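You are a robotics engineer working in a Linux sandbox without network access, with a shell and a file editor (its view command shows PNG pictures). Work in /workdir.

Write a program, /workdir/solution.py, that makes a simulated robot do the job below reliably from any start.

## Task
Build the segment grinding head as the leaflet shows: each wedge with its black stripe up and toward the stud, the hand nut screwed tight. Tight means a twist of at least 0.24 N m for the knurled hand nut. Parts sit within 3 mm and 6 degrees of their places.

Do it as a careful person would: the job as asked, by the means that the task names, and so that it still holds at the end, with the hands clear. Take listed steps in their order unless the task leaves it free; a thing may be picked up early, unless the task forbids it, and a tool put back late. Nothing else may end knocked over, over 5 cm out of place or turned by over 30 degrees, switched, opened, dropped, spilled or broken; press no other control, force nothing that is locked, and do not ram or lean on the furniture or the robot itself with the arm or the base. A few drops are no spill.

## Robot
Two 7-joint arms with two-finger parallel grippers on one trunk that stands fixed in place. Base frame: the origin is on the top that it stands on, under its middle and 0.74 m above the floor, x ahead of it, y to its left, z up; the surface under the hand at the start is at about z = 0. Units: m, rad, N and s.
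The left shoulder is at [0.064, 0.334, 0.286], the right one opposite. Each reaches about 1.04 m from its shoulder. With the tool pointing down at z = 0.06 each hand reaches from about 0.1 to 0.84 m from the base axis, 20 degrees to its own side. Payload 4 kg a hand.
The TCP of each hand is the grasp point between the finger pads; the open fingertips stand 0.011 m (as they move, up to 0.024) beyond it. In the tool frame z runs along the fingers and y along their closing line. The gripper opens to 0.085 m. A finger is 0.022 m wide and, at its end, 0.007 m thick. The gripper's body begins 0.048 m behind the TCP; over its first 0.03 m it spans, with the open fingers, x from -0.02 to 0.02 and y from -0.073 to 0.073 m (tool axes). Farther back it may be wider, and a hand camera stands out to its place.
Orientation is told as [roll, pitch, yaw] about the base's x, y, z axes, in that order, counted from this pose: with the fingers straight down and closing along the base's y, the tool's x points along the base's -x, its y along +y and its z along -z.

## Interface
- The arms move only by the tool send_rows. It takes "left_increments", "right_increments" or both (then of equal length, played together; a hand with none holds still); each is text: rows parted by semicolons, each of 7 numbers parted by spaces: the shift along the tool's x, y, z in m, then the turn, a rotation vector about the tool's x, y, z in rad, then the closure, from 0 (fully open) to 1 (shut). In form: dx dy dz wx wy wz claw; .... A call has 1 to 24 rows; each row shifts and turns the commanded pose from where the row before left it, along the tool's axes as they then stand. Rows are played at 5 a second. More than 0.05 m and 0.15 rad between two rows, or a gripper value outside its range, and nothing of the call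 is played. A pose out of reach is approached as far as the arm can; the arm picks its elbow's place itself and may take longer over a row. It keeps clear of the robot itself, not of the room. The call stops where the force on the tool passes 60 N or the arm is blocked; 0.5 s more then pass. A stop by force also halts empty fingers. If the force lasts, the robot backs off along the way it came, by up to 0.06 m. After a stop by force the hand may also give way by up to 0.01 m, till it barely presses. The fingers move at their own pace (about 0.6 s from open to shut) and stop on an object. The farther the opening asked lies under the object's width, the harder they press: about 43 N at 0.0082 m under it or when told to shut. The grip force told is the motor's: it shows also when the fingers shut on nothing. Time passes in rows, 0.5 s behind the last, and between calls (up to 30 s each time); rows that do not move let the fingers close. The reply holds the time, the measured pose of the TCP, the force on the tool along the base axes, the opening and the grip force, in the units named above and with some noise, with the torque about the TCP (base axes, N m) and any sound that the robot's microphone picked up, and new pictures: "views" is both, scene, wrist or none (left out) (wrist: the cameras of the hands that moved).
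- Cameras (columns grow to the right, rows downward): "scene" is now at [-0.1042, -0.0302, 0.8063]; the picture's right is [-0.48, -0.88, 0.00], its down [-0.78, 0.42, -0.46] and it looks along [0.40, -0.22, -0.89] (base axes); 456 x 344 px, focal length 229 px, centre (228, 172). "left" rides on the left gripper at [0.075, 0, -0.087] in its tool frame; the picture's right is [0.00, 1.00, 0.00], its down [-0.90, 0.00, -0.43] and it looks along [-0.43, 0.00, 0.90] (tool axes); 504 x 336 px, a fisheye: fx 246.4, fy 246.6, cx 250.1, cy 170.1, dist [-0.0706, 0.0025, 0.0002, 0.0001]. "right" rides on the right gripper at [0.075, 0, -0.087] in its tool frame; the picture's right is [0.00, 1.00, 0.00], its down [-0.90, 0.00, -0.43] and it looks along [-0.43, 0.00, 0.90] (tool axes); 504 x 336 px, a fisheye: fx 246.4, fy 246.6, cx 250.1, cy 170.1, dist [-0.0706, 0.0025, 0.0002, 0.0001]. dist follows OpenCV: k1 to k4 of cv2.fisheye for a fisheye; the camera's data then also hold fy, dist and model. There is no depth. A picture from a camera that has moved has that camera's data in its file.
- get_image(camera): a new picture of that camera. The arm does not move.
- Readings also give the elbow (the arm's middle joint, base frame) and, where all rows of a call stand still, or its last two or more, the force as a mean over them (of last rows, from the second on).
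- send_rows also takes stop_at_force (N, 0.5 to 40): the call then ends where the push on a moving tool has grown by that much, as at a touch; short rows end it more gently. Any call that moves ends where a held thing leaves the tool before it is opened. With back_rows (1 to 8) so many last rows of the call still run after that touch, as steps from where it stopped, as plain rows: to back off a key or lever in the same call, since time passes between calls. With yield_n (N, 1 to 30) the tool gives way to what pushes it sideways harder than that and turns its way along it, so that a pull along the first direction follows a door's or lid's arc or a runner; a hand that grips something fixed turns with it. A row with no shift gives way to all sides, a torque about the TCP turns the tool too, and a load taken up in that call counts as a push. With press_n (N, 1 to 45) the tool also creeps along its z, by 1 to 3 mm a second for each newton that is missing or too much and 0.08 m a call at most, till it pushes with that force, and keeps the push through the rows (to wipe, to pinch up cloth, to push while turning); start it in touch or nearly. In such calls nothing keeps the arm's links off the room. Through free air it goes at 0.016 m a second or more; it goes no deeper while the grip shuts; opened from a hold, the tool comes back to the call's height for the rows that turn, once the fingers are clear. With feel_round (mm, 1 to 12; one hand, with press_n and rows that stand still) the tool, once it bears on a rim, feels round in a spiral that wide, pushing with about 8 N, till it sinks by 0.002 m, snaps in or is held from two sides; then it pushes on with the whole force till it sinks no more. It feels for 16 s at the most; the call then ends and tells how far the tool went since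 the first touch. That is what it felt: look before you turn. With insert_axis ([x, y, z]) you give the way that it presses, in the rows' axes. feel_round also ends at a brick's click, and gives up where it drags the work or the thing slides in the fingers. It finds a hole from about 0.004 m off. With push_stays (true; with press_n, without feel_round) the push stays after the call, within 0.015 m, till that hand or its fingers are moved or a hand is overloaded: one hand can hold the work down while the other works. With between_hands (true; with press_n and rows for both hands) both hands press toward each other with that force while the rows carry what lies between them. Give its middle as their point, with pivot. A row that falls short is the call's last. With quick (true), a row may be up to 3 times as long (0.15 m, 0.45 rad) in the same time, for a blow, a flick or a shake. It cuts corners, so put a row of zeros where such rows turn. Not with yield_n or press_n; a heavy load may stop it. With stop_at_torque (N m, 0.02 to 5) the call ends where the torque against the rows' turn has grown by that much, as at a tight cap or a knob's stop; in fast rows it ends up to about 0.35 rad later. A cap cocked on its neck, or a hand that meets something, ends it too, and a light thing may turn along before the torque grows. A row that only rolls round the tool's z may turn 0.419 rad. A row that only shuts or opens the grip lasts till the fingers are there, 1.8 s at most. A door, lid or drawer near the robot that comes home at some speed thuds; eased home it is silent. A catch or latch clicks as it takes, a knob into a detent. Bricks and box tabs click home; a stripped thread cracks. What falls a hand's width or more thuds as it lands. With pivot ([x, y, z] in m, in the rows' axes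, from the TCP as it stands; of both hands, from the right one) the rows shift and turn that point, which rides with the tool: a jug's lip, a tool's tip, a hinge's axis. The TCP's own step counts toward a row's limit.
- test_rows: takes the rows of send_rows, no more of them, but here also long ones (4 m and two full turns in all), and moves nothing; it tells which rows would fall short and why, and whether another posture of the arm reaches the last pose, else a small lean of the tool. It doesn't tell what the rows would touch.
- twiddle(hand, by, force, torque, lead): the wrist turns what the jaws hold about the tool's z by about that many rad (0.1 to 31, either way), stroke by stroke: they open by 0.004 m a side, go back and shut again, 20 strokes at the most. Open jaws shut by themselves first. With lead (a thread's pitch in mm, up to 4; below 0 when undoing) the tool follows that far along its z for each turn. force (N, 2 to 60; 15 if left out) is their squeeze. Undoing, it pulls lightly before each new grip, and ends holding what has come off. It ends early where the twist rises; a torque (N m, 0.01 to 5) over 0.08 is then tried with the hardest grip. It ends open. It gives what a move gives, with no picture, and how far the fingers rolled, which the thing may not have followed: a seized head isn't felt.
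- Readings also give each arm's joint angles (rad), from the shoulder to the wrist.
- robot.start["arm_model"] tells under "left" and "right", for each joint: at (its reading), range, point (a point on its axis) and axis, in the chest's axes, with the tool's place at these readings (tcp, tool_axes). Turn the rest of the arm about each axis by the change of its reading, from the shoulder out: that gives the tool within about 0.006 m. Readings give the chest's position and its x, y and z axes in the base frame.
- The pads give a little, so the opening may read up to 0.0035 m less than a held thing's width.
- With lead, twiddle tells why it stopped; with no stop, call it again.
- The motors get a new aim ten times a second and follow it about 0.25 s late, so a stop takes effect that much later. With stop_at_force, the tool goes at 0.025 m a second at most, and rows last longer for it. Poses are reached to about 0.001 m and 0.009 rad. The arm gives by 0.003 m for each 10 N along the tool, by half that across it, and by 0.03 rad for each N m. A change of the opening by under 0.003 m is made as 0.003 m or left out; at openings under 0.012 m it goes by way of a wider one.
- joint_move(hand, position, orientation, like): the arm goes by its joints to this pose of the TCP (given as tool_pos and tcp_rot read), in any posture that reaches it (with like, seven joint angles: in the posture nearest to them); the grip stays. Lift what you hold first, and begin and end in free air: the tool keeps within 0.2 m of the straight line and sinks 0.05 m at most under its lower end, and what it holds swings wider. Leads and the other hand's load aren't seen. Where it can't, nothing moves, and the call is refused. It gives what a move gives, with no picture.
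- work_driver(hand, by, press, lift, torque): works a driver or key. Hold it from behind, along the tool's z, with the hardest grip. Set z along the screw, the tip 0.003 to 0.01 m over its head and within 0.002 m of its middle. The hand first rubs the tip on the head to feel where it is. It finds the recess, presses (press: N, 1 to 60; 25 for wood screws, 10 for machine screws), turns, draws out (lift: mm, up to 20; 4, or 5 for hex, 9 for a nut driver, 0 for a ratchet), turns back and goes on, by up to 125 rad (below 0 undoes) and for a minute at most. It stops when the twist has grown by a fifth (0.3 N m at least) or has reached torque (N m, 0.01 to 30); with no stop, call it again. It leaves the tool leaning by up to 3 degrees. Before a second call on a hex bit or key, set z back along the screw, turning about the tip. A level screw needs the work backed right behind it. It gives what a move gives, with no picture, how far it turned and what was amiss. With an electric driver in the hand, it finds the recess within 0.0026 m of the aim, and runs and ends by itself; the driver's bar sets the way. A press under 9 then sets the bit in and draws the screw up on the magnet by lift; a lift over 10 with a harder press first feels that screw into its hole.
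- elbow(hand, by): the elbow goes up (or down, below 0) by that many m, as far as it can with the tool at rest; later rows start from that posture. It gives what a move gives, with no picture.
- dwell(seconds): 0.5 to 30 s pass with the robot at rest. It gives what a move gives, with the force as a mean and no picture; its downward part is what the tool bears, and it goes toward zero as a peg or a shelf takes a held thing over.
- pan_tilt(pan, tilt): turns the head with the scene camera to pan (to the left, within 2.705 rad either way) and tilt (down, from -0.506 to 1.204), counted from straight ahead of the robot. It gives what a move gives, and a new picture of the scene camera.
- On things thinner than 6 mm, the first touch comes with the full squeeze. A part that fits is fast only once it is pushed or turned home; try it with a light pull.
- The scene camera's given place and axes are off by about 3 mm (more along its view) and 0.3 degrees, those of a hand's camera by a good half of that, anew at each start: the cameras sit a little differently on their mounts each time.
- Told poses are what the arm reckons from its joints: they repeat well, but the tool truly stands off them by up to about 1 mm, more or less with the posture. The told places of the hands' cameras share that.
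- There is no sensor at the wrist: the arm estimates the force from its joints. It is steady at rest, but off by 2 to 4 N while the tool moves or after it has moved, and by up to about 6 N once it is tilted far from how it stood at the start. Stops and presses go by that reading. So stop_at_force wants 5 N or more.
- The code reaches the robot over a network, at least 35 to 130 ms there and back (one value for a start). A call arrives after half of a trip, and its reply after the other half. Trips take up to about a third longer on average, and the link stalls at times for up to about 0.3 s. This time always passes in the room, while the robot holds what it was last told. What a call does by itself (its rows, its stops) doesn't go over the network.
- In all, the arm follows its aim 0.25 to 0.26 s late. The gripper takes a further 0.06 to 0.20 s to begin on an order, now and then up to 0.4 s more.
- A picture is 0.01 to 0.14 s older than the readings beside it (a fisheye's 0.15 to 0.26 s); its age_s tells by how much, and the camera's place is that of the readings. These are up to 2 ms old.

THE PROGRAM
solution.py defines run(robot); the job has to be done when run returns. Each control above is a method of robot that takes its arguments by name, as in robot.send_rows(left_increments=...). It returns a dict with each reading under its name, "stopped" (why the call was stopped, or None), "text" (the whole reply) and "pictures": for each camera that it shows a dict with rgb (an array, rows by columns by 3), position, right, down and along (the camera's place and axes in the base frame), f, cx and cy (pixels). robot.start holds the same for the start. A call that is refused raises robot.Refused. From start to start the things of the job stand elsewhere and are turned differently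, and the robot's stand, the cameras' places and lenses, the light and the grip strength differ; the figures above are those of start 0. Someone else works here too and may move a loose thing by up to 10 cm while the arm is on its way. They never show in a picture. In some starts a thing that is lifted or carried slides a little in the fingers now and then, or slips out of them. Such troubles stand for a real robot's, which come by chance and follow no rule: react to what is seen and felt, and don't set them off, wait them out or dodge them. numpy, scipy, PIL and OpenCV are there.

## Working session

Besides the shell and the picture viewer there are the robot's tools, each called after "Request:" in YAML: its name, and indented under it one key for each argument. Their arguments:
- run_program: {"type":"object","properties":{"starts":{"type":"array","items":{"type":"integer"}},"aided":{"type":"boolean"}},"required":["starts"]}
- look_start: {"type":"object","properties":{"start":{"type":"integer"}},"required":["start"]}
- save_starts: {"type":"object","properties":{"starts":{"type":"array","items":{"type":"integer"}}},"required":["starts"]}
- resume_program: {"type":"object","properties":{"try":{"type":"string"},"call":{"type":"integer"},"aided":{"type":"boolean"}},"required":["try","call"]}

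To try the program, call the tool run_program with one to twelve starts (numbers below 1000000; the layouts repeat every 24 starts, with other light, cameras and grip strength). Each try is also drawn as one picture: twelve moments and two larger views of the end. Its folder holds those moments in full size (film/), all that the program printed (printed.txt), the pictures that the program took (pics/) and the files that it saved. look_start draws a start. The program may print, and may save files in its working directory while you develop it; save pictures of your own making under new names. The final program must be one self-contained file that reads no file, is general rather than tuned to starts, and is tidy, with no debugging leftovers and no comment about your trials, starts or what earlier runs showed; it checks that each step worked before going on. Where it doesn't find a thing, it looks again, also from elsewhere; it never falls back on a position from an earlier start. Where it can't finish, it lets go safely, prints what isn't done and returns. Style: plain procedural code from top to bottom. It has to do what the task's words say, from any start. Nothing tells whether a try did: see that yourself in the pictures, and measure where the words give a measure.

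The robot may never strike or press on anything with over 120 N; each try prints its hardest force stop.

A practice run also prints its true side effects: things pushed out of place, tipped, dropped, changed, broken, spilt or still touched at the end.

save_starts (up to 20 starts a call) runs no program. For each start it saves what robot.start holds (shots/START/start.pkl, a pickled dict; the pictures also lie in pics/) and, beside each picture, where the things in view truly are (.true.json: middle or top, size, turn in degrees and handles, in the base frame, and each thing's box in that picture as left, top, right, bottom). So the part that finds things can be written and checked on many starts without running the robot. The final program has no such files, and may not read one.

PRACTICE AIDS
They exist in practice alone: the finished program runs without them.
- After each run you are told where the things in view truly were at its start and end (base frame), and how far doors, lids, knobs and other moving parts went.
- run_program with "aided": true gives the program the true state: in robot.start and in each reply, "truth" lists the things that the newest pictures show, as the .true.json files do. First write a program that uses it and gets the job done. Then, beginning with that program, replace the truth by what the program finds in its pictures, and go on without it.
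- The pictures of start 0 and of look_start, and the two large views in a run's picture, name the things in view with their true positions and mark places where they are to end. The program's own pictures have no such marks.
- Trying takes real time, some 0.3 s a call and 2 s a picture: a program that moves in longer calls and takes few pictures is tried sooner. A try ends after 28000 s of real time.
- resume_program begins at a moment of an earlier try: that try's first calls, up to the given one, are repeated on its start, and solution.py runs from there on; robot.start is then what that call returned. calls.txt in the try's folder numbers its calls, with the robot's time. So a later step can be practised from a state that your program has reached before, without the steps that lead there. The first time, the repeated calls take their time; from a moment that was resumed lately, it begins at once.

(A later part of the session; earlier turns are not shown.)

```bash
cd /workdir; cat src/a_base.py src/b_move.py
```

```text
"""Builds the segment grinding head: pins, sleeve, wedges, clamp disc, segments, hand nut.

Poses are 4 x 4 matrices in the base frame. The bench frame has its origin under the head's
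stud, x toward the leaflet and y to the left. Lengths are in metres, angles in radians.
"""
import cv2
import numpy as np
from scipy import ndimage
from scipy.spatial import ConvexHull, cKDTree
from scipy.spatial.transform import Rotation

HANDS = ("left", "right")
OPEN = 0.085
DOWN = np.diag([-1.0, 1.0, -1.0])
UP = np.array([0.0, 0.0, 1.0])
LENS = np.array([0.075, 0.0, -0.087])

HEAD_TOP, HEAD_RADIUS = 0.056, 0.093
SLOT_OUTER, SLOT_MIDDLE, SLOT_INNER = 0.0813, 0.0627, 0.0479
SEGMENT_SLOT, WEDGE_SLOT = 0.0255, 0.0156
HOLE_PITCH, HOLE_RADIUS = 0.032, 0.0052
STUD_TOP, STUD_RADIUS, THREAD_PITCH, THREAD_LENGTH = 0.108, 0.006, 0.00175, 0.0106
WEDGE_HALF, WEDGE_SLOPE = 0.0079, np.radians(7)
PLATE, BOSS = 0.009, 0.019
POCKET_FLOOR, WEDGE_PITCH, WEDGE_TOP, PIN_TOP = 0.0355, 0.054, 0.070, 0.085

LINK = {}     # the robot and its newest readings
ARMS = {}     # per hand: kinematics, commanded pose, asked opening, held part
CAMERAS = {}  # per camera: white balance, mount correction, rays
WORLD = {}    # bench frame, racks, parts, kept pictures


# ---------------------------------------------------------------- geometry

def turn(axis, angle):
    """Rotation matrices about a coordinate axis (0, 1 or 2)."""
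    angle = np.asarray(angle, float)
    i, j = (axis + 1) % 3, (axis + 2) % 3
    R = np.zeros(angle.shape + (3, 3))
    R[..., axis, axis] = 1
    R[..., i, i] = R[..., j, j] = np.cos(angle)
    R[..., j, i] = np.sin(angle)
    R[..., i, j] = -np.sin(angle)
    return R


def spin(vector):
    """Rotation matrices of rotation vectors."""
    vector = np.asarray(vector, float)
    return Rotation.from_rotvec(vector.reshape(-1, 3)).as_matrix().reshape(vector.shape + (3,))


def pose(p=(0, 0, 0), R=np.eye(3)):
    p, R = np.asarray(p, float), np.asarray(R, float)
    T = np.zeros(np.broadcast_shapes(p.shape[:-1], R.shape[:-2]) + (4, 4))
    T[..., :3, :3], T[..., :3, 3], T[..., 3, 3] = R, p, 1
    return T


def inverse(T):
    R = np.swapaxes(T[..., :3, :3], -1, -2)
    return pose(-(R @ T[..., :3, 3:])[..., 0], R)


def carry(T, points):
    return np.asarray(points) @ np.swapaxes(T[..., :3, :3], -1, -2) + T[..., None, :3, 3]


def shifted(T, by):
    return pose(T[..., :3, 3] + by, T[..., :3, :3])


def difference(A, B):
    """Distance and angle between two poses."""
    cosine = ((A[..., :3, :3] * B[..., :3, :3]).sum((-1, -2)) - 1) / 2
    return norm(A[..., :3, 3] - B[..., :3, 3]), np.arccos(np.clip(cosine, -1, 1))


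def norm(v):
    return np.sqrt((np.asarray(v) ** 2).sum(-1))


def wrap(angle):
    return (angle + np.pi) % (2 * np.pi) - np.pi


def lean_of(axis):
    """Rotation vector of the shortest turn from straight up to an axis."""
    side = np.cross(UP, axis) + [1e-12, 0, 0]
    return side / (norm(side) + 1e-30) * np.arctan2(norm(side), axis[2])


def grid(*axes):
    return np.stack(np.meshgrid(*axes, indexing="ij"), -1).reshape(-1, len(axes)).astype(float)


def box(T, size):
    return T, np.array(size) / 2, 0.0


def cylinder(T, radius, height):
    return T, np.array([0, 0, height / 2]), radius


def rod(a, b, radius):
    """A cylinder round the line from a to b that also covers both ends."""
    length = norm(b - a)
    return cylinder(pose((a + b) / 2, spin(lean_of((b - a) / length))), radius, length + 1.7 * radius)


def distance(solid, points):
    """Signed distance of points from a box or a cylinder."""
    T, half, radius = solid
    d = np.abs((points - T[:3, 3]) @ T[:3, :3]) - half
    flat = np.hypot(np.maximum(d[..., 0], 0), np.maximum(d[..., 1], 0)) - radius
    flat += np.minimum(np.maximum(d[..., 0], d[..., 1]), 0)
    return np.hypot(np.maximum(flat, 0), np.maximum(d[..., 2], 0)) + np.minimum(np.maximum(flat, d[..., 2]), 0)


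def ray_range(solid, origin, rays):
    """How far each ray runs to a solid; inf where it misses."""
    T, half, radius = solid
    o, d = (origin - T[:3, 3]) @ T[:3, :3], rays @ T[:3, :3] + 1e-9
    a, b = (-half - o) / d, (half - o) / d
    near, far = np.minimum(a, b), np.maximum(a, b)
    if radius:
        square = d[..., 0] ** 2 + d[..., 1] ** 2
        middle = -(d[..., :2] @ o[:2]) / square
        root = middle ** 2 - (o[:2] @ o[:2] - radius ** 2) / square
        chord = np.sign(root) * np.sqrt(np.abs(root))
        near[..., :2], far[..., :2] = (middle - chord)[..., None], (middle + chord)[..., None]
    near, far = near.max(-1), far.min(-1)
    return np.where((near < far) & (near > 0), near, np.inf)


def clearance(centres, radii, solids):
    """Least gap between each set of balls and the solids, counted up to 0.05."""
    gap = np.full(centres.shape[:-1], 0.05)
    radii = np.broadcast_to(radii, gap.shape)
    for solid in solids:
        T, half, radius = solid
        extent = np.abs(T[:3, :3]) @ (half + [radius, radius, 0]) + 0.05 + radii.max(initial=0)
        near = np.abs(centres[..., 2] - T[2, 3]) < extent[2]
        near &= np.abs(centres[..., 1] - T[1, 3]) < extent[1]
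        near &= np.abs(centres[..., 0] - T[0, 3]) < extent[0]
        gap[near] = np.minimum(gap[near], distance(solid, centres[near]) - radii[near])
    return gap.min(-1)


# ---------------------------------------------------------------- the robot's body

def read_arm(hand, start):
    """Takes the arm's joints back to zero, where its axes are z, y, z, y, z, y, z."""
    model = start["arm_model"][hand]
    points, axes = np.array(model["point"] + [model["tcp"]]), np.array(model["axis"])
    for i, angle in enumerate(model["at"]):
        R = spin(-axes[i] / norm(axes[i]) * angle)
        points[i + 1:] = (points[i + 1:] - points[i]) @ R.T + points[i]
        axes[i + 1:] = axes[i + 1:] @ R.T
    points += start["chest position"]
    ARMS[hand] = {"points": points, "signs": np.sign(axes.sum(1)), "limits": np.array(model["range"]),
                  "shoulder": np.array([*points[0, :2], points[1, 2]]),
                  "aim": tool(hand), "opening": OPEN, "part": None}


def tool(hand):
    R = Rotation.from_euler("xyz", LINK["now"][hand + "_tcp_rot"]).as_matrix() @ DOWN
    return pose(LINK["now"][hand + "_tool_pos"], R)


def joints(hand):
    return np.array(LINK["now"][hand + "_joint angles"])


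def width(hand):
    return LINK["now"][hand + "_gripper_width"]


def other(hand):
    return HANDS[hand == "left"]


def forward(hand, q):
    """The joints' places and the tool's pose."""
    arm = ARMS[hand]
    q = q * arm["signs"]
    R, places = np.eye(3), [np.broadcast_to(arm["points"][0], q.shape[:-1] + (3,))]
    for i, link in enumerate(np.diff(arm["points"], axis=0)):
        R = R @ turn(1 if i % 2 else 2, q[..., i])
        places.append(places[-1] + R @ link)
    return np.stack(places, -2), pose(places[-1], R * [-1, -1, 1])


def zyz(R, flip):
    """Angles about z, y and z that make R; of the two sets, flip (1 or -1) picks one."""
    return (np.arctan2(flip * R[..., 1, 2], flip * R[..., 0, 2]), flip * np.arccos(np.clip(R[..., 2, 2], -1, 1)),
            np.arctan2(flip * R[..., 2, 1], -flip * R[..., 2, 0]))


def toward(direction):
    return turn(2, np.arctan2(direction[..., 1], direction[..., 0])) @ turn(1, np.arccos(direction[..., 2]))


def backward(hand, T, swivel):
    """Joint angles for tool poses, with the elbow swung out by swivel."""
    arm = ARMS[hand]
    upper, lower, last = np.diff(arm["points"][1::2, 2])
    wrist = T[..., :3, 3] - last * T[..., :3, 2] - arm["shoulder"]
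    for _ in range(2):
        reach = norm(wrist)
        bend = np.arccos(np.clip((reach ** 2 - upper ** 2 - lower ** 2) / (2 * upper * lower), -1, 1))
        lift = np.arctan2(lower * np.sin(bend), upper + lower * np.cos(bend))
        A = toward(wrist / reach[..., None]) @ turn(2, swivel) @ turn(1, -lift)
        B = np.swapaxes(A @ turn(1, bend), -1, -2) @ (T[..., :3, :3] * [-1, -1, 1])
        angles = *zyz(A, np.where(A[..., 2, 0] < 0, 1, -1)), bend, *zyz(B, np.where(B[..., 0, 2] > 0, 1, -1))
        q = np.stack(np.broadcast_arrays(*angles), -1) * arm["signs"]
        wrist = wrist + T[..., :3, 3] - forward(hand, q)[1][..., :3, 3]
    return q


def swivel_of(hand, q):
    places = forward(hand, q)[0] - ARMS[hand]["shoulder"]
    elbow = places[3] @ toward(places[5] / norm(places[5]))
    return np.arctan2(-elbow[1], -elbow[0])


def within_limits(hand, q, margin=0.08):
    low, high = ARMS[hand]["limits"].T
    inside = ((q > low + margin * np.array([1, 1, 1, 4, 1, 1, 1])) & (q < high - margin * np.array([1, 1, 1, 0.5, 1, 1, 2])))
    return inside.all(-1)


def tip_length(opening):
    """How far the fingertips stand beyond the TCP; they swing on an arc."""
    return np.sqrt(0.0571 ** 2 - (opening / 2 - 0.005) ** 2) - 0.0326


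def hand_balls(opening):
    """The gripper, its camera and the wrist as balls (x, y, z, radius) in the tool frame."""
    side, tip, shut = opening / 2, tip_length(opening), OPEN - opening
    knuckle = np.array([0.063 - 0.1 * shut, -0.086 + 0.33 * shut])
    heel = np.array([side + 0.024, tip - 0.055])
    finger = [grid([-0.0075, 0, 0.0075], [side + 0.0037], tip - np.arange(0.004, 0.04, 0.0077), [0.004]),
              grid([-0.011, 0.011], [side, side + 0.0075], [tip], [0]),
              grid([-0.008, 0.008], [side + 0.009], [tip - 0.045], [0.009]),
              grid([-0.009, 0.009], [side / 2 + 0.011], [tip / 2 - 0.063], [0.012])]
    finger += [grid([-0.008, 0.008], *(heel + t * (knuckle - heel))[:, None], [0.011]) for t in (0, 0.5, 1)]
    finger += [[[0, 0.016, -0.067, 0.02], [0, 0.028, -0.09, 0.022], [-0.042, 0.008, -0.093, 0.017],
                [-0.042, 0.008, -0.11, 0.017], [0.083, 0.009, -0.098, 0.021], [0.06, 0.022, -0.152, 0.027]]]
    finger = np.vstack(finger)
    body = grid([0], [0], [-0.13, -0.165, -0.2, -0.24, -0.28], [0.047])
    return np.vstack([finger, finger * [1, -1, 1, 1], [[0.055, 0, -0.112, 0.014]], body])


def arm_solids(hand):
    """The arm as it stands, from the shoulder to the fingertips."""
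    places, T = forward(hand, joints(hand))
    return [rod(places[1], places[3], 0.06), rod(places[3], places[5], 0.055), rod(places[5], places[7], 0.045),
            box(T @ pose([0.022, 0, -0.075]), [0.16, 0.15, 0.2])]


def trunk_solids():
    """The parts of the robot that never move: the arms' pedestals and the camera post."""
    solids = [cylinder(pose([0, 0, 0.03]), 0.05, 0.06), box(pose([-0.04, 0, 0.065]), [0.18, 0.066, 0.035]),
              box(pose([-0.065, 0, 0.45], turn(1, -0.15)), [0.06, 0.04, 0.78])]
    for hand in HANDS:
        shoulder = ARMS[hand]["shoulder"]
        solids += [cylinder(pose(shoulder * [1, 1, 0.5]), 0.05, shoulder[2]), cylinder(pose(shoulder), 0.066, 0.11)]
    return solids


def arm_gap(hand, q, solids):
    """Least gap of the arm's links from the solids, and of its hand from its upper arm."""
    places, T = forward(hand, q)
    share = np.linspace(0, 1, 5)[:, None]
    shoulder, elbow, wrist = (places[..., i:i + 1, :] for i in (1, 3, 5))
    links = np.concatenate([(shoulder + share * (elbow - shoulder))[..., 2:, :],
                            (elbow + share * (wrist - elbow))[..., 1:, :]], -2)
    gap = clearance(links, np.array([0.05, 0.055, 0.07, 0.06, 0.05, 0.05, 0.06]), solids)
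    balls = hand_balls(OPEN)
    balls = balls[balls[:, 3] > 0.02]
    centres, upper = carry(T, balls[:, :3]) - shoulder, elbow - shoulder
    along = np.clip((centres * upper).sum(-1) / (upper ** 2).sum(-1), 0, 1)
    return np.minimum(gap, (norm(centres - along[..., None] * upper) - balls[:, 3] - 0.055).min(-1))


# ---------------------------------------------------------------- what stands in the room

def backdrop_solids():
    """The wall, the leaflets and the neighbouring job's things."""
    bench = WORLD["bench"]
    solids = [box(bench @ pose([0.89, 0, 0.5]), [1, 4, 3]),
              box(bench @ pose([0.05, 0.985, 0.025]), [0.4, 1.0, 0.05]),
              box(bench @ pose([0.05, 1.04, 0.06]), [0.4, 0.92, 0.12])]
    for x, y, wide in ((0.182, 0, 0.43), (0.1, 0.85, 0.54)):
        solids.append(box(bench @ pose([x, y, 0], turn(1, 0.57)) @ pose([0.1, 0, 0.155]), [0.2, wide, 0.31]))
    return solids


def head_solids():
    bench = WORLD["bench"]
    return [box(bench @ pose([0, 0, 0.005]), [0.17, 0.17, 0.012]),
            cylinder(bench @ pose([0, 0, HEAD_TOP / 2]), HEAD_RADIUS, HEAD_TOP),
            cylinder(bench @ pose([0, 0, STUD_TOP / 2]), STUD_RADIUS, STUD_TOP)]


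def bench_solids():
    return backdrop_solids() + head_solids()


def forget(part, point):
    """Marks a part as missing; it was last known near the point."""
    part.update(pose=None, place=None, last=point * [1, 1, 0])


def solids_for(parts):
    return [solid for part in parts if part["pose"] is not None for solid in solids_of(part["kind"], part["pose"])]


def part_solids(leave_out=()):
    return solids_for(part for part in WORLD["parts"] if not any(part is p for p in leave_out))


def obstacles(hand, leave_out=()):
    table = box(pose([0, 0, WORLD["floor"] - 0.5]), [4, 4, 1])
    parked = [] if LINK["busy"] == other(hand) else arm_solids(other(hand))
    return [table] + trunk_solids() + bench_solids() + part_solids(leave_out) + parked


def load_balls(hand):
    """The hand and what it holds, as balls in the tool frame."""
    arm = ARMS[hand]
    balls = hand_balls(OPEN if arm["part"] is None else width(hand))
    if arm["part"] is None:
        return np.vstack([balls, hand_balls(arm["opening"])])
    corners = carry(arm["grip"], KINDS[arm["part"]["kind"]]["skin"])
    return np.vstack([balls, np.c_[corners, np.full(len(corners), 0.003)]])


def hand_gap(T, balls, solids):
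    return clearance(carry(T, balls[:, :3]), balls[:, 3], solids)


# ---------------------------------------------------------------- moving

def note(reply, hand):
    """Keeps a reply's readings. Tells whether the hand got where it was sent."""
    LINK["now"] = reply
    off, turned = difference(ARMS[hand]["aim"], tool(hand))
    arrived = reply["stopped"] is None and off < 0.003 and turned < 0.02
    if reply["stopped"] is not None or "as far as the arm can" in reply["text"]:
        ARMS[hand]["aim"] = tool(hand)
    if ARMS[hand]["part"] is not None and width(hand) < 0.004:
        forget(ARMS[hand]["part"], tool(hand)[:3, 3])
        ARMS[hand]["part"] = None
    return arrived


def rows_for(hand, poses):
    steps = inverse(np.concatenate([ARMS[hand]["aim"][None], poses[:-1]])) @ poses
    rows = np.c_[steps[:, :3, 3], Rotation.from_matrix(steps[:, :3, :3]).as_rotvec(),
                 np.full(len(poses), np.clip(1 - ARMS[hand]["opening"] / OPEN, 0, 1))]
    return {hand + "_increments": "; ".join(" ".join(f"{v:.6f}" for v in row) for row in rows)}


def line(A, B, step=0.04):
    """Poses on the straight way from A to B, without A."""
    off, turned = difference(A, B)
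    count = int(max(off / step, turned / 0.13)) + 1
    share = np.arange(1, count + 1)[:, None] / count
    vector = Rotation.from_matrix(A[:3, :3].T @ B[:3, :3]).as_rotvec()
    return pose(A[:3, 3] + share * (B[:3, 3] - A[:3, 3]), A[:3, :3] @ spin(share * vector))


def in_reach(hand, poses):
    """Asks the robot whether it can follow these poses from where it stands."""
    some = poses[np.unique(np.linspace(0, len(poses) - 1, 24).round().astype(int))]
    try:
        return LINK["robot"].test_rows(**rows_for(hand, some))["text"].startswith("every row is in reach")
    except LINK["robot"].Refused:
        return False


def follow(hand, poses, **options):
    for first in range(0, len(poses), 24):
        rows = rows_for(hand, poses[first:first + 24])
        ARMS[hand]["aim"] = poses[first:first + 24][-1]
        reply = LINK["robot"].send_rows(**rows, **options)
        arrived = note(reply, hand)
        if "left the tool" in (reply["stopped"] or ""):
            note(LINK["robot"].dwell(seconds=1.5), hand)
        if reply["stopped"] is not None or "as far as the arm can" in reply["text"]:
            return False
    return arrived


def move(hand, T, step=0.04, **options):
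    return follow(hand, line(ARMS[hand]["aim"], T, step), **options)


def steer(hand, T, **options):
    """Moves to T, making up for how far the tool now stands off its aim."""
    lag = inverse(tool(hand)) @ ARMS[hand]["aim"]
    off, turned = difference(lag, np.eye(4))
    return move(hand, T @ lag if off < 0.003 and turned < 0.02 else T, **options)


def rest(hand, rows=1, **options):
    follow(hand, np.array([ARMS[hand]["aim"]] * rows), **options)


def set_opening(hand, opening):
    ARMS[hand]["opening"] = opening
    rest(hand)


def swing_joints(hand, T, q):
    angles = Rotation.from_matrix(T[:3, :3] @ DOWN).as_euler("xyz")
    try:
        reply = LINK["robot"].joint_move(hand=hand, position=T[:3, 3].tolist(), orientation=angles.tolist(), like=q.tolist())
    except LINK["robot"].Refused:
        return False
    ARMS[hand]["aim"] = T
    return note(reply, hand)


def polar(hand, T):
    """A tool pose seen from the arm's pedestal: bearing, radius, height, lean (2) and roll."""
    x, y = T[:2, 3] - ARMS[hand]["shoulder"][:2]
    R = turn(2, -np.arctan2(y, x)) @ T[:3, :3] @ DOWN
    lean = lean_of(R[:, 2])
    rolled = spin(-lean) @ R
    return np.array([np.arctan2(y, x), np.hypot(x, y), T[2, 3], *lean[:2], np.arctan2(rolled[1, 0], rolled[0, 0])])


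def from_polar(hand, values):
    bearing, radius, height, lean_x, lean_y, roll = np.moveaxis(values, -1, 0)
    foot = ARMS[hand]["shoulder"]
    p = np.stack([foot[0] + radius * np.cos(bearing), foot[1] + radius * np.sin(bearing), height], -1)
    return pose(p, turn(2, bearing) @ spin(np.stack([lean_x, lean_y, 0 * roll], -1)) @ turn(2, roll) @ DOWN)


def winding(hand, q):
    """How far the wrist is wound up, counted like the roll of polar."""
    q = q * ARMS[hand]["signs"]
    return -(q[..., 4] + q[..., 6])


def path_is_free(gaps):
    """A way may begin and end near things, but has to keep well off them in between."""
    share = np.linspace(0, 1, gaps.shape[-1])
    ends = np.minimum(gaps[..., :1] + 0.1 * share, gaps[..., -1:] + 0.1 * (1 - share)) - 0.002
    return (gaps >= np.minimum(ends, 0.025)).all(-1)


def arcs(hand, T, q):
    """Free ways to a pose that curve round the arm's pedestal, the shortest first."""
    now = joints(hand)
    a, b = polar(hand, ARMS[hand]["aim"]), polar(hand, T)
    wound = winding(hand, q) - winding(hand, now)
    b[5] = a[5] + wound + wrap(b[5] - a[5] - wound)
    share = np.linspace(0, 1, 41)[:, None]
    swivel = swivel_of(hand, now) + share[:, 0] * (swivel_of(hand, q) - swivel_of(hand, now))
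    balls, solids = load_balls(hand), obstacles(hand)
    bulges = grid([0, 0.07, -0.07, 0.15, -0.15], [0, 0.04, 0.09, 0.16, 0.25])
    for out, up in bulges[np.argsort(norm(bulges * [1.5, 1]))]:
        values = a + share * (b - a) + np.sin(np.pi * share) ** 0.7 * [0, out, up, 0, 0, 0]
        poses = from_polar(hand, values)
        angles = backward(hand, poses, swivel)
        bend = angles[3:-3, 3]
        if bend.max() > 2.52 or bend.min() < 0.2 or values[:, 1].min() < 0.05:
            continue
        if path_is_free(hand_gap(poses, balls, solids)) and path_is_free(arm_gap(hand, angles, solids)):
            off, turned = difference(poses[:-1], poses[1:])
            rows = np.r_[0, np.cumsum(np.maximum(off / 0.045, turned / 0.135) + 1e-6)]
            at = np.linspace(0, rows[-1], int(rows[-1]) + 2)[1:]
            yield from_polar(hand, np.stack([np.interp(at, rows, column) for column in values.T], -1))


def joint_way(hand, T, q):
    """Goes to a posture by the joints, straight or by way of one other posture."""
    now, balls, solids = joints(hand), load_balls(hand), obstacles(hand)
    share = np.linspace(0, 1, 16)[:, None]
    detours = np.random.default_rng(0).normal(size=(150, 7)) * np.linspace(0, 1, 150)[:, None] * [0.7, 0.5, 0.5, 0.7, 0.4, 0.6, 0]
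    for detour in detours:
        via = (now + q) / 2 + detour
        angles = np.vstack([now + share * (via - now), via + share[1:] * (q - via)])
        if not within_limits(hand, via, 0):
            continue
        if path_is_free(hand_gap(forward(hand, angles)[1], balls, solids)) and path_is_free(arm_gap(hand, angles, solids)):
            if np.abs(q - now).max() < 1 and not detour.any() or swing_joints(hand, forward(hand, via)[1], via):
                return swing_joints(hand, T, q)
    return False


def travel(hand, T, q):
    """Takes the hand through free air to the pose T, in about the posture q."""
    load = ARMS[hand]["part"]
    for tried, poses in enumerate(arcs(hand, T, q)):
        if in_reach(hand, poses):
            follow(hand, poses)
            break
        if tried == 2:
            break
    if ARMS[hand]["part"] is not load:
        return False
    now = joints(hand)
    off, turned = difference(tool(hand), T)
    if off < 0.004 and turned < 0.03:
        if abs(swivel_of(hand, now) - swivel_of(hand, q)) < 0.35 and np.abs(now - q)[4:].max() < 0.9:
            return True
    return joint_way(hand, T, q)


SWIVELS = np.array([0, 0.3, -0.3, 0.6, -0.6, 0.95, -0.95])


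def posture_for(hand, T, solids):
    """For tool poses in runs (runs x steps): the posture at each run's first pose, and its cost."""
    q = backward(hand, T[:, None], SWIVELS[:, None])
    fine = within_limits(hand, q).all(-1) & (np.abs(q[..., 5]).min(-1) > 0.15)
    fine &= np.abs(q[..., 4:] - q[..., :1, 4:]).max((-1, -2)) < 1.2
    if fine.any():
        fine[fine] = arm_gap(hand, q[fine], solids).min(-1) > 0.008
    strain = np.clip(0.45 - np.abs(q[..., 5]), 0, 1) * 3 + np.clip(q[..., 3] - 2.4, 0, 1) * 6 + np.clip(0.7 - q[..., 3], 0, 1) * 2
    cost = np.where(fine, np.abs(SWIVELS) + strain.max(-1), np.inf)
    best = cost.argmin(1)
    return q[np.arange(len(T)), best, 0], cost.min(1)


def effort(hand, T, q):
    """About how many seconds it takes to get to these poses and postures."""
    off = norm(T[..., :3, 3] - tool(hand)[:3, 3])
    return 4 * off + 1.4 * np.abs(q - joints(hand))[..., 4:].max(-1)


def go_to_best(hand, poses, costs, gap=0.02, limit=np.inf):
    """Goes to the cheapest of these poses that is free and in reach."""
    balls, solids = load_balls(hand), obstacles(hand)
    order = np.argsort(costs)
    order = order[costs[order] < limit]
    for first in range(0, len(order), 250):
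        some = order[first:first + 250]
        some = some[hand_gap(poses[some], balls, solids) > gap]
        if len(some):
            q, strain = posture_for(hand, poses[some, None], solids)
            total = costs[some] + strain + 0.1 * effort(hand, poses[some], q)
            for i in np.argsort(total)[:3]:
                if np.isfinite(total[i]) and travel(hand, poses[some[i]], q[i]):
                    return True
    return False


def park(hand):
    """Takes an arm up and aside, out of the other's way."""
    side = np.sign(ARMS[hand]["shoulder"][1])
    values = grid(side * np.arange(1.3, 3.1, 0.25), [0.33, 0.28], [0.36], [0], [0], np.arange(-3, 3.2, 0.5))
    return go_to_best(hand, from_polar(hand, values), np.abs(side * values[:, 0] - 1.7), gap=0.04)


def take_turn(hand):
    if LINK["busy"] != hand:
        park(other(hand))
        LINK["busy"] = hand
```

```bash
cd /workdir; cat src/g_job.py
```

```text
# ---------------------------------------------------------------- where parts can go

ORDER = ("pin", "sleeve", "wedge", "disc", "segment", "nut")
ENTRIES = {"pin": HEAD_TOP, "sleeve": STUD_TOP, "wedge": HEAD_TOP, "disc": STUD_TOP, "segment": HEAD_TOP, "nut": STUD_TOP}
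TWIST = 0.42


def places_of(kind):
    """Where the parts of a kind belong, in the bench frame."""
    if kind == "pin":
        return pose([[0, y, PIN_TOP - 0.0225] for y in (-HOLE_PITCH, HOLE_PITCH)])
    if kind == "wedge":
        return pose(R=POCKETS) @ pose([WEDGE_PITCH, 0, WEDGE_TOP - 0.02])
    if kind == "segment":
        return pose(R=POCKETS) @ pose([(SLOT_OUTER + SLOT_MIDDLE) / 2, 0, POCKET_FLOOR + 0.0425])
    height = {"sleeve": HEAD_TOP + 0.0065, "disc": WEDGE_TOP + 0.013, "nut": WEDGE_TOP + 0.036}[kind]
    return pose([[0, 0, height]], POCKETS[0])


def symmetries_of(kind):
    """The turns that leave a part as it was."""
    steps = {"wedge": 1, "segment": 2, "disc": 2}.get(kind, 24)
    flips = turn(0, np.array([0, np.pi] if kind in ("pin", "sleeve", "segment") else [0]))
    return pose(R=(turn(2, np.arange(steps) * 2 * np.pi / steps)[:, None] @ flips).reshape(-1, 3, 3))


def pedestal_range(points):
    """How far points lie from the pedestal of each working hand."""
    return np.array([norm(points[..., :2] - ARMS[hand]["shoulder"][:2]) for hand in WORLD["hands"]])


def head_seats(kind):
    """The poses that a part may have in a free place of the head, and their costs. Cramped places come first."""
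    taken = [part["place"] for part in parts_of(kind)]
    seats = np.concatenate([T @ symmetries_of(kind) for k, T in enumerate(WORLD["bench"] @ places_of(kind)) if k not in taken])
    room = np.minimum(pedestal_range(seats[:, :3, 3]).min(0), 0.3)
    return seats, 12 * (room - room.min())


def table_seats(part):
    """Poses in which a part can be set down in a free spot, and their costs. Upright is best."""
    kind = part["kind"]
    points = carry(WORLD["bench"], grid(np.arange(-0.24, 0.13, 0.02), np.arange(-0.42, 0.43, 0.02), [0.01]))
    room = np.min([distance(solid, points) for solid in trunk_solids() + bench_solids() + part_solids([part])], 0)
    room -= KINDS[kind]["size"].max() / 2
    cramped = 40 * np.clip(0.07 - room, 0, 1) + 8 * np.clip(np.abs(pedestal_range(points) - 0.42) - 0.08, 0, 1).min(0)
    cramped = np.where(room > 0.02, cramped + norm(points - WORLD["bench"][:3, 3]), np.inf)
    spots = []
    while len(spots) < 7 and np.isfinite(cramped.min()):
        spots.append((points[cramped.argmin()], cramped.min()))
        cramped[norm(points - spots[-1][0]) < 0.1] = np.inf
    rests = KINDS[kind]["rests"][:1 if kind in ("sleeve", "disc") else None, None]
    R = turn(2, np.arange(8) * np.pi / 4)[:, None, None] @ rests @ symmetries_of(kind)[:, :3, :3]
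    askew = np.broadcast_to(6 * (1 - rests[..., 2, 2] + np.abs(rests[..., 2, 1])), R.shape[:3]).ravel()
    distinct = np.unique(R.reshape(-1, 9).round(3) + 0.0, axis=0, return_index=True)[1]
    R = R.reshape(-1, 3, 3)[distinct]
    upon = pose(-lowest(kind, pose(R=R))[:, None] * UP, R)
    return (np.concatenate([shifted(upon, point * [1, 1, 0]) for point, _ in spots]),
            np.concatenate([askew[distinct] + cost for _, cost in spots]))


def coaxial(grasps):
    """Which grasps hold the nut so that a roll of the tool screws it on."""
    return (grasps[..., 2, 2] < -np.cos(0.06)) & (norm(carry(inverse(grasps), np.zeros((1, 3)))[..., 0, :2]) < 0.002)


def plan_for(part, to_head, hands=None):
    """The cheapest way to take a part to the head, or to a free spot on the table."""
    seats, seat_costs = head_seats(part["kind"]) if to_head else table_seats(part)
    best = {"cost": np.inf}
    for hand in hands_for(part["pose"][:3, 3], hands):
        options = pick_options(hand, part)
        if to_head and part["kind"] in ("nut", "wedge"):
            fit = coaxial(options[0]) if part["kind"] == "nut" else options[1] > 0.02
            options = [column[fit] for column in options]
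        grasps, widths, costs, postures = options
        for tried in part["tried"]:
            costs = costs + 2.5 * (difference(part["pose"] @ grasps, tried)[1] < 0.7)
        cost, i, _, _ = best_pairing(hand, part, grasps, widths, costs, seats, seat_costs)
        cost += 0.7 * (hand != LINK["busy"]) + 5 * (not to_head)
        if cost < best["cost"]:
            best = {"cost": cost, "hand": hand, "part": part, "to_head": to_head,
                    "grasp": grasps[i], "wide": widths[i], "posture": postures[i]}
        if best["cost"] < 3:
            break
    return best


def pushers(part, way):
    """Tool poses that put the shut fingers low behind a part, to push it that way."""
    kind, middle = part["kind"], part["pose"][:3, 3]
    leans = np.vstack([[0, 0, 0]] + [lean * turn(2, np.arange(8) * np.pi / 4)[:, 0] for lean in (0.25, 0.5, 0.8)])
    R = (spin(leans)[:, None] @ turn(2, np.arctan2(way[1], way[0]) + np.arange(4) * np.pi / 2) @ DOWN).reshape(-1, 3, 3)
    corners = carry(part["pose"], KINDS[kind]["corners"])
    tip = middle * [1, 1, 0] - way * (0.02 - ((corners - middle) @ way).min()) + (corners[:, 2].min() + 0.003) * UP
    return pose(tip + 0.013 * norm(R[:, :2, 2])[:, None] * UP - tip_length(0) * R[:, :, 2], R)


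def plan_push(part):
    """The cheapest way to push a part that no grasp can reach to where one can."""
    kind, T, best = part["kind"], part["pose"], {"cost": np.inf}
    share = np.linspace(0, 1, 6)[:, None]
    things = trunk_solids() + bench_solids() + part_solids([part])
    touch = min(clearance(carry(T, KINDS[kind]["skin"]), 0.0, things), 0) - 0.001
    for far, angle in grid([0.03, 0.055, 0.08, 0.12], np.arange(36) * np.pi / 18):
        way = turn(2, angle)[:, 0]
        if 30 * far > best["cost"] or clearance(carry(shifted(T, share * far * way), KINDS[kind]["skin"]), 0.0, things).min() < touch:
            continue
        oblique = 0 if kind in ROUND else np.arccos(np.abs(way @ T[:3, :3]).max())
        tools, push = pushers(part, way), (far + 0.008) * way
        for hand in WORLD["hands"]:
            solids = nearby(obstacles(hand, [part]), T[:3, 3], 0.7)
            costs, postures = appraise(hand, tools, np.zeros(len(tools)), approach_way(tools), solids, solids_of(kind, T))
            costs += appraise(hand, shifted(tools, push), np.zeros(len(tools)), approach_way(tools), solids)[0] + 30 * far + 6 * oblique
            costs[hand_gap(shifted(tools[:, None], share * push), hand_balls(SLACK), solids).min(1) < 0.001] = np.inf
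            if costs.min() < best["cost"]:
                afterwards = pick_options(hand, {**part, "pose": shifted(T, far * way)}, [part])[2]
                i, cost = costs.argmin(), costs.min() + 20 / (len(afterwards) + 1)
                if len(afterwards) > 3 and cost < best["cost"]:
                    best = {"cost": cost, "hand": hand, "part": part, "push": push,
                            "grasp": inverse(T) @ tools[i], "wide": 0.0, "posture": postures[i]}
    return best


def choose(kind):
    """What to move next: a part to the head, else to a better spot, else by a push, else a part that is in the way.

    Parts that lie on the head go first, then those by a pedestal, which a fuller head would shut in.
    """
    def remote(part):
        return norm(part["pose"][:2, 3] - WORLD["bench"][:2, 3])

    parts = sorted(loose(kind), key=remote)
    astray = [part for part in parts if remote(part) < HEAD_RADIUS]
    cramped = [part for part in parts if pedestal_range(part["pose"][:3, 3]).min() < 0.14]
    for some, hands in ((astray, None), (cramped, None), (parts, None), (parts, HANDS)):
        best = {"cost": np.inf}
        for to_head, enough in ((True, 3.2), (False, 9))[hands is not None:]:
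            for part in some:
                if best["cost"] > enough:
                    best = min(best, plan_for(part, to_head, hands), key=lambda plan: plan["cost"])
        if np.isfinite(best["cost"]):
            return best
    for part in parts:
        plan = plan_push(part)
        if np.isfinite(plan["cost"]):
            return plan
    others = [part for name in ORDER if name != kind for part in loose(name)]
    gaps = [min([difference(part["pose"], stuck["pose"])[0] for stuck in parts], default=1) for part in others]
    for k in np.argsort(gaps)[:(np.array(gaps) < 0.17).sum()]:
        if not others[k]["sure"]:
            examine(others[k])
        plan = {"cost": np.inf} if others[k]["pose"] is None else plan_for(others[k], False)
        if np.isfinite(plan["cost"]):
            return plan
    return None


# ---------------------------------------------------------------- handling a part

def raise_part(hand):
    """Lifts the held part above everything; on the head, where it could be caught, only with a light pull."""
    arm = ARMS[hand]
    T = tool(hand) @ arm["grip"]
    guard = {"stop_at_force": 25} if norm(bench_point(T[:3, 3])) < HEAD_RADIUS else {}
    move(hand, shifted(arm["aim"], lift_for(arm["part"]["kind"], T)), **guard)


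def close_in(hand, part, grasp, wide, posture):
    """Takes the fingers to a part, after a last look at it. Tells whether they got there."""
    T = part["pose"] @ grasp
    way = approach_way(T)
    ARMS[hand]["opening"] = wide + SLACK
    part["tried"].append(T)
    if not travel(hand, shifted(T, way), posture):
        return False
    view = snap(hand)
    review(view)
    if part["pose"] is None or not confirm(part, view):
        part.update(sure=False, tried=[])
        return False
    T = part["pose"] @ grasp
    move(hand, shifted(T, 0.8 * way))
    move(hand, T, stop_at_force=8)
    if 0.0008 < difference(tool(hand), T)[0] < 0.003 and LINK["now"]["stopped"] is None:
        steer(hand, T, stop_at_force=8)
    if difference(tool(hand), T)[0] < 0.0035:
        return True
    withdraw(hand)
    part["sure"] = False
    return False


def withdraw(hand):
    """Draws the empty hand back from among the things."""
    aim = ARMS[hand]["aim"]
    move(hand, shifted(aim, approach_way(aim) * max(1, (0.14 - aim[2, 3]) / 0.07)))


def shove(hand, part, push):
    """Pushes a part along with the shut fingers, gently."""
    start = tool(hand)[:3, 3]
    move(hand, shifted(ARMS[hand]["aim"], push), stop_at_force=12)
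    gone = tool(hand)[:3, 3] - start
    part.update(pose=shifted(part["pose"], push * max(1 - 0.008 / norm(gone), 0) * norm(gone) / norm(push)), sure=False)
    move(hand, shifted(ARMS[hand]["aim"], -0.005 * push / norm(push)))
    withdraw(hand)


def take(hand, part, grasp, wide):
    """Shuts the fingers on a part and lifts it, if they hold it."""
    set_opening(hand, 0)
    if abs(width(hand) - wide) < 0.0035:
        off = inverse(tool(hand)) @ part["pose"] @ grasp
        grip = pose(off[:3, 3] * [1, 0, 1], turn(1, np.arctan2(off[0, 2], off[2, 2]))) @ inverse(grasp)
        ARMS[hand].update(part=part, grip=grip, wide=wide)
        part.update(pose=None, tried=[])
        raise_part(hand)
    else:
        set_opening(hand, wide + SLACK)
        withdraw(hand)
        part["sure"] = False


def edge_merit(view, kind, edges, poses):
    """For each pose, how well a part's edges lie on changes of colour, with none of its colour outside them (0 to 1)."""
    pixels = project(view, carry(poses, edges[:, :3]))
    along = project(view, carry(poses, edges[:, :3] + 1e-4 * edges[:, 3:6])) - pixels
    normals = along[..., ::-1] * [1, -1] / (norm(along)[..., None] + 1e-12)
    normals *= np.sign((normals * (pixels - project(view, poses[:, None, :3, 3]))).sum(-1))[..., None]
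    before, left, right, after = (sample(view["rgb"], pixels + k * normals) for k in (-2.4, -0.8, 0.8, 2.4))
    change = norm(right - left)
    merit = np.clip(change / (np.maximum(norm(left - before), norm(after - right)) + 2) - 0.6, 0, 1) * change / (change + 12)
    if kind in COLOURFUL:
        sight = carry(inverse(poses), camera_pose(view)[None, :3, 3]) - edges[:, :3]
        outline = (edges[:, 6:9] * sight).sum(-1) * (edges[:, 9:] * sight).sum(-1) < 0
        merit -= outline * sample(view["colours"][KINDS[kind]["colour"]], pixels + 2.4 * normals)
    clear = sample(view["clear"], pixels)
    return (clear * merit).sum(-1) / (clear.sum(-1) + 0.1 * len(edges))


def check_grip(hand, view):
    """Finds anew how the held part sits in the fingers. Tells whether it has slid.

    A part slides mostly along its weight and turns about the pads. Edges along the closing line show that best.
    """
    arm, held = ARMS[hand], view["tool"]
    kind, T = arm["part"]["kind"], held @ arm["grip"]
    if kind != "disc":
        view = {**view, "clear": np.ones_like(view["clear"])}
    pad = held @ pose([0, 0, tip_length(arm["wide"]) - 0.006], turn(1, np.arctan2(-held[2, 0], -held[2, 2])))
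    hanging = inverse(pad) @ T
    edges = shown_edges(view, KINDS[kind]["edges"], T, own_solids(kind, T))
    edges = edges[np.abs(edges[:, 3:6] @ arm["grip"][1, :3]) > 0.6]
    edges = edges[::len(edges) // 40 + 1]

    def merit_of(slides):
        poses = pad @ pose(slides[:, :3], turn(1, slides[:, 3])) @ hanging
        coloured = colour_share(view, kind, poses)[1] if kind in COLOURFUL else 1
        odd = norm((slides - [0, 0, 0.001, 0]) / [0.003, 1, 0.006, 0.06])
        return edge_merit(view, kind, edges, poses) * coloured - 0.03 * odd * (1 + odd / 2), poses

    fine = grid(*[[-1, -0.5, 0, 0.5, 1]] * 3)[:, [0, 0, 1, 2]] * [0.0005, 0, 0.0005, 0.008]
    slides = grid([-0.001, 0, 0.001], [0], np.arange(-0.005, 0.0121, 0.0007), np.arange(-12, 13) * 0.012)
    merit = merit_of(slides)[0]
    slides = np.vstack([grid([-0.001, 0, 0.001], [0], [0], [0]), slides[np.argsort(-merit)[:12]]])
    merit, poses = merit_of(np.concatenate([slide + fine for slide in slides]))
    off, turned = difference(poses[merit.argmax()], T)
    slid = merit.max() > 1.15 * merit[:3 * len(fine)].max() + 0.03 and (off > 0.0022 or turned > 0.035)
    if slid:
        arm["grip"] = inverse(held) @ poses[merit.argmax()]
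    return slid


def seat_for(hand, seats, seat_costs):
    """The best seat for the held part and the posture above it. If the fingers are in the way, it stays a little short."""
    arm = ARMS[hand]
    held = inverse(arm["grip"])[None], np.array([arm["wide"]]), np.zeros(1)
    for short in (0, 0.003, 0.006):
        _, _, seat, posture = best_pairing(hand, arm["part"], *held, shifted(seats, short * UP), seat_costs)
        if seat is not None:
            return shifted(seat, -short * UP), posture
    return None, None


def bring(hand, seats, seat_costs):
    """Carries the held part to above the best of the seats. Gives that seat, or None."""
    arm = ARMS[hand]
    part = arm["part"]
    for _ in range(4):
        seat, posture = seat_for(hand, seats, seat_costs)
        if seat is None:
            return None
        arrived = travel(hand, shifted(seat @ inverse(arm["grip"]), lift_for(part["kind"], seat)), posture)
        view = snap(hand)
        if arm["part"] is None:
            return None
        if not check_grip(hand, view) and arrived:
            return seat
        if not arrived:
            off, turned = difference(seats, seat)
            seat_costs = seat_costs + 2 * ((off < 0.01) & (turned < 0.6))
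    return None


def let_go(hand):
    """Opens the fingers and draws the hand back. The part is taken to stay where it is."""
    arm = ARMS[hand]
    part, arm["part"] = arm["part"], None
    part.update(pose=tool(hand) @ arm["grip"], examined=False)
    set_opening(hand, max(arm["wide"] + SLACK, width(hand)))
    withdraw(hand)


def sink(hand, depth):
    """Lowers the held part by at most that much, till it bears on something."""
    aim = ARMS[hand]["aim"]
    depths = np.unique(np.minimum(np.r_[0.0015, 0.003, 0.0045, np.arange(0.008, depth + 0.004, 0.004)], depth))
    follow(hand, shifted(aim, -depths[:, None] * UP), stop_at_force=7)


def height_over(hand, seat):
    return (tool(hand) @ ARMS[hand]["grip"])[2, 3] - seat[2, 3]


def set_down(hand):
    """Stands the held part on a free spot of the table."""
    arm = ARMS[hand]
    part = arm["part"]
    seat = bring(hand, *table_seats(part))
    if seat is None:
        return
    for height in (0.04, 0.015):
        move(hand, shifted(seat @ inverse(arm["grip"]), height * UP))
    view = snap(hand)
    if arm["part"] is not None and check_grip(hand, view):
        move(hand, shifted(seat @ inverse(arm["grip"]), 0.015 * UP), stop_at_force=8)
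    if arm["part"] is not None:
        sink(hand, 0.019)
    if arm["part"] is not None:
        level = abs(height_over(hand, seat)) < 0.003
        let_go(hand)
        part.update(pose=rested(part["kind"], part["pose"])[0], sure=level)


def head_frame(hand, view):
    """The bench frame as it appears from where the hand now stands."""
    arm, bench = ARMS[hand], WORLD["bench"]
    solids = part_solids() + head_solids()[2:] + solids_of(arm["part"]["kind"], view["tool"] @ arm["grip"])
    T, met = fit_shape([view], HEAD_EDGES, bench, near(bench, [5e-4, 5e-4, 1.5e-4, 0.001, 0.001, 0.002]), [3, 2, 1.5, 1.5], solids)
    return T if met > 0.35 and difference(T, bench)[0] < 0.003 else bench


def feel_in(hand, width_mm, press=10):
    """Feels round for the opening under the held part, and pushes the part in."""
    rest(hand, 2, press_n=press, feel_round=width_mm, insert_axis=(-ARMS[hand]["aim"][2, :3]).tolist())


def insert(hand, seat):
    """Lowers the held part into its seat on the head. Tells whether it got there; the fingers stay shut."""
    arm = ARMS[hand]
    kind, local = arm["part"]["kind"], inverse(WORLD["bench"]) @ seat
    entry = ENTRIES[kind] - lowest(kind, seat)
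    hover = entry + (0.024 if kind == "segment" else 0.009)
    enough = {"nut": entry - 0.0005, "sleeve": 0.012, "wedge": 0.0028}.get(kind, 0.0075)
    shifts = {"wedge": pose([[-0.0012, 0, 0], [-0.0022, 0, 0]]), "disc": pose(R=turn(2, np.array([0.05, -0.05, 0.1, -0.1])))}
    bias = pose([-0.0005 * (kind == "wedge"), 0, 0])
    for attempt in range(3):
        move(hand, shifted(seat @ bias @ inverse(arm["grip"]), hover * UP))
        view = snap(hand)
        if arm["part"] is None:
            return False
        check_grip(hand, view)
        seat = head_frame(hand, view) @ local
        for height in (0.0055, 0.0035, 0.0015):
            if LINK["now"]["stopped"] is None:
                steer(hand, shifted(seat @ bias @ inverse(arm["grip"]), (entry + height) * UP), stop_at_force=7)
        if arm["part"] is not None:
            sink(hand, height_over(hand, seat) + 0.004)
        if arm["part"] is not None and height_over(hand, seat) > entry - 0.008 and (attempt or kind == "nut"):
            feel_in(hand, 3 + attempt // 2 * 2)
        for shift in shifts.get(kind, pose([[0, 0, 0]])):
            height = height_over(hand, seat)
            if arm["part"] is not None and 0.0028 < height < entry - 0.004 and kind != "nut":
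                move(hand, shifted(seat @ shift @ inverse(arm["grip"]), (height + 0.002) * UP), step=0.002)
                sink(hand, height + 0.006)
        if arm["part"] is None or height_over(hand, seat) < enough:
            return arm["part"] is not None
        move(hand, shifted(arm["aim"], (hover - height_over(hand, seat)) * UP), stop_at_force=25)
    return False


def screw(hand, by):
    """Turns the nut along its thread. Gives how far the fingers rolled, and why they stopped."""
    reply = LINK["robot"].twiddle(hand=hand, by=by, force=20, torque=TWIST, lead=1000 * THREAD_PITCH * np.sign(by))
    LINK["now"] = reply
    ARMS[hand].update(aim=tool(hand), opening=width(hand))
    return abs(reply["fingers rolled"]), reply["stopped"]


def tighten(hand, seat):
    """Screws the nut down till it is felt to be tight. If it binds early, it is unscrewed and held again."""
    arm = ARMS[hand]
    home, turned = (seat @ inverse(arm["grip"]))[2, 3], 0
    for _ in range(7):
        rolled, stopped = screw(hand, 12.5)
        turned += rolled
        ahead = max(THREAD_LENGTH - THREAD_PITCH * turned / (2 * np.pi), 0)
        if stopped is not None:
            break
        steer(hand, shifted(arm["aim"], (home + ahead - 0.001 - arm["aim"][2, 3]) * UP), stop_at_force=8)
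    if "torque" in (stopped or "") and ahead < 0.003:
        return True
    for _ in range(4):
        if stopped is not None and width(hand) > arm["wide"] + 0.003:
            screw(hand, -min(turned + 4, 31))
    set_opening(hand, 0)
    return False


def place_of(kind, T):
    """The number of the head's place in which a part at T sits, or None."""
    off, turned = difference(WORLD["bench"] @ places_of(kind)[:, None] @ symmetries_of(kind), T)
    near_enough = ((off < 0.0027) & (turned < (0.15 if kind in ("pin", "sleeve", "nut") else 0.08))).any(1)
    return int(near_enough.argmax()) if near_enough.any() else None


def deliver(hand):
    """Puts the held part into a free place of the head and lets it go."""
    arm = ARMS[hand]
    part = arm["part"]
    kind = part["kind"]
    seat = bring(hand, *head_seats(kind))
    if seat is None or kind == "nut" and not coaxial(inverse(arm["grip"])):
        return
    if insert(hand, seat) and (kind != "nut" or tighten(hand, seat)):
        let_go(hand)
        part.update(pose=seat, place=place_of(kind, seat))
        WORLD["mirages"].clear()
    elif arm["part"] is not None:
        raise_part(hand)


def drop_gently(hand):
    """Lowers the held part where it is, as far as it goes, and lets it go."""
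    part = ARMS[hand]["part"]
    sink(hand, lowest(part["kind"], tool(hand) @ ARMS[hand]["grip"]) + 0.003)
    if ARMS[hand]["part"] is not None:
        let_go(hand)
        part["sure"] = False


# ---------------------------------------------------------------- the job

def sits_right(part, views):
    kind, seat, solids = part["kind"], part["pose"], head_solids()[:2] + part_solids([part])
    T, met = fit_thing(kind, views, seat, near(seat, [0.002, 0.002, 0.002, 0.04, 0.04, 0.04]), [4, 3, 2, 1.5], solids)
    off, turned = difference(T, seat)
    return met > 0.22 and off < 0.003 and turned < 0.09 and (kind != "wedge" or stripe_contrast(views, T, solids) >= 0)


def inspect(kind):
    """Looks at the head from two sides, and closely at parts of this kind that don't seem to sit right."""
    views = look_round(WORLD["bench"][:3, 3] + 0.07 * UP, [0.2, 0.24, 0.3], 2)
    for part in [part for part in parts_of(kind) if not sits_right(part, views)]:
        if not sits_right(part, look_round(part["pose"][:3, 3] + 0.01 * UP, [0.17, 0.21, 0.26, 0.32], leave_out=[part])):
            part.update(place=None, sure=False)


def carry_out(plan):
    """Moves a part as planned. One that doesn't get into the head is set down again."""
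    hand, part = plan["hand"], plan["part"]
    take_turn(hand)
    if not close_in(hand, part, plan["grasp"], plan["wide"], plan["posture"]):
        return
    if "push" in plan:
        return shove(hand, part, plan["push"])
    take(hand, part, plan["grasp"], plan["wide"])
    for way in (deliver, set_down, drop_gently)[not plan["to_head"]:]:
        if ARMS[hand]["part"] is not None:
            way(hand)


def fit_parts(kind):
    """Puts all parts of a kind into their places. Tells whether they are seen to sit there."""
    for _ in range(4 * COUNTS[kind] + 20):
        if not loose(kind) and not missing(kind):
            inspect(kind)
        for name in ORDER:
            search(name, everywhere=name == kind and not loose(kind))
        for part in loose(kind):
            if not part["sure"]:
                examine(part)
            if part["pose"] is not None and kind != "nut":
                part["place"] = place_of(kind, part["pose"])
        if not loose(kind):
            if all(part["last"] is None for part in missing(kind)):
                return not missing(kind)
            continue
        plan = choose(kind)
        if plan is None:
            return False
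        carry_out(plan)
    return False


def wake(robot):
    for store in (LINK, ARMS, CAMERAS, WORLD):
        store.clear()
    LINK.update(robot=robot, now=robot.start, busy=None)
    WORLD.update(parts=[], views=[], mirages=[], floor=0.1)
    for hand in HANDS:
        read_arm(hand, robot.start)
    return [develop(camera, robot.start["pictures"][camera]) for camera in ("scene", *HANDS)]


def run(robot):
    steps = list(ORDER)
    try:
        if find_head(wake(robot)):
            take_stock()
            while steps and fit_parts(steps[0]):
                steps.pop(0)
    except robot.Refused as refusal:
        print("The robot refused a move:", refusal)
    for hand in HANDS:
        ARMS[hand]["aim"] = tool(hand)
        if ARMS[hand]["part"] is not None:
            drop_gently(hand)
    if LINK["busy"] is not None:
        park(LINK["busy"])
    print("Not done: fitting of " + ", ".join(steps) + "." if steps else "The grinding head is built and the nut is tight.")
```

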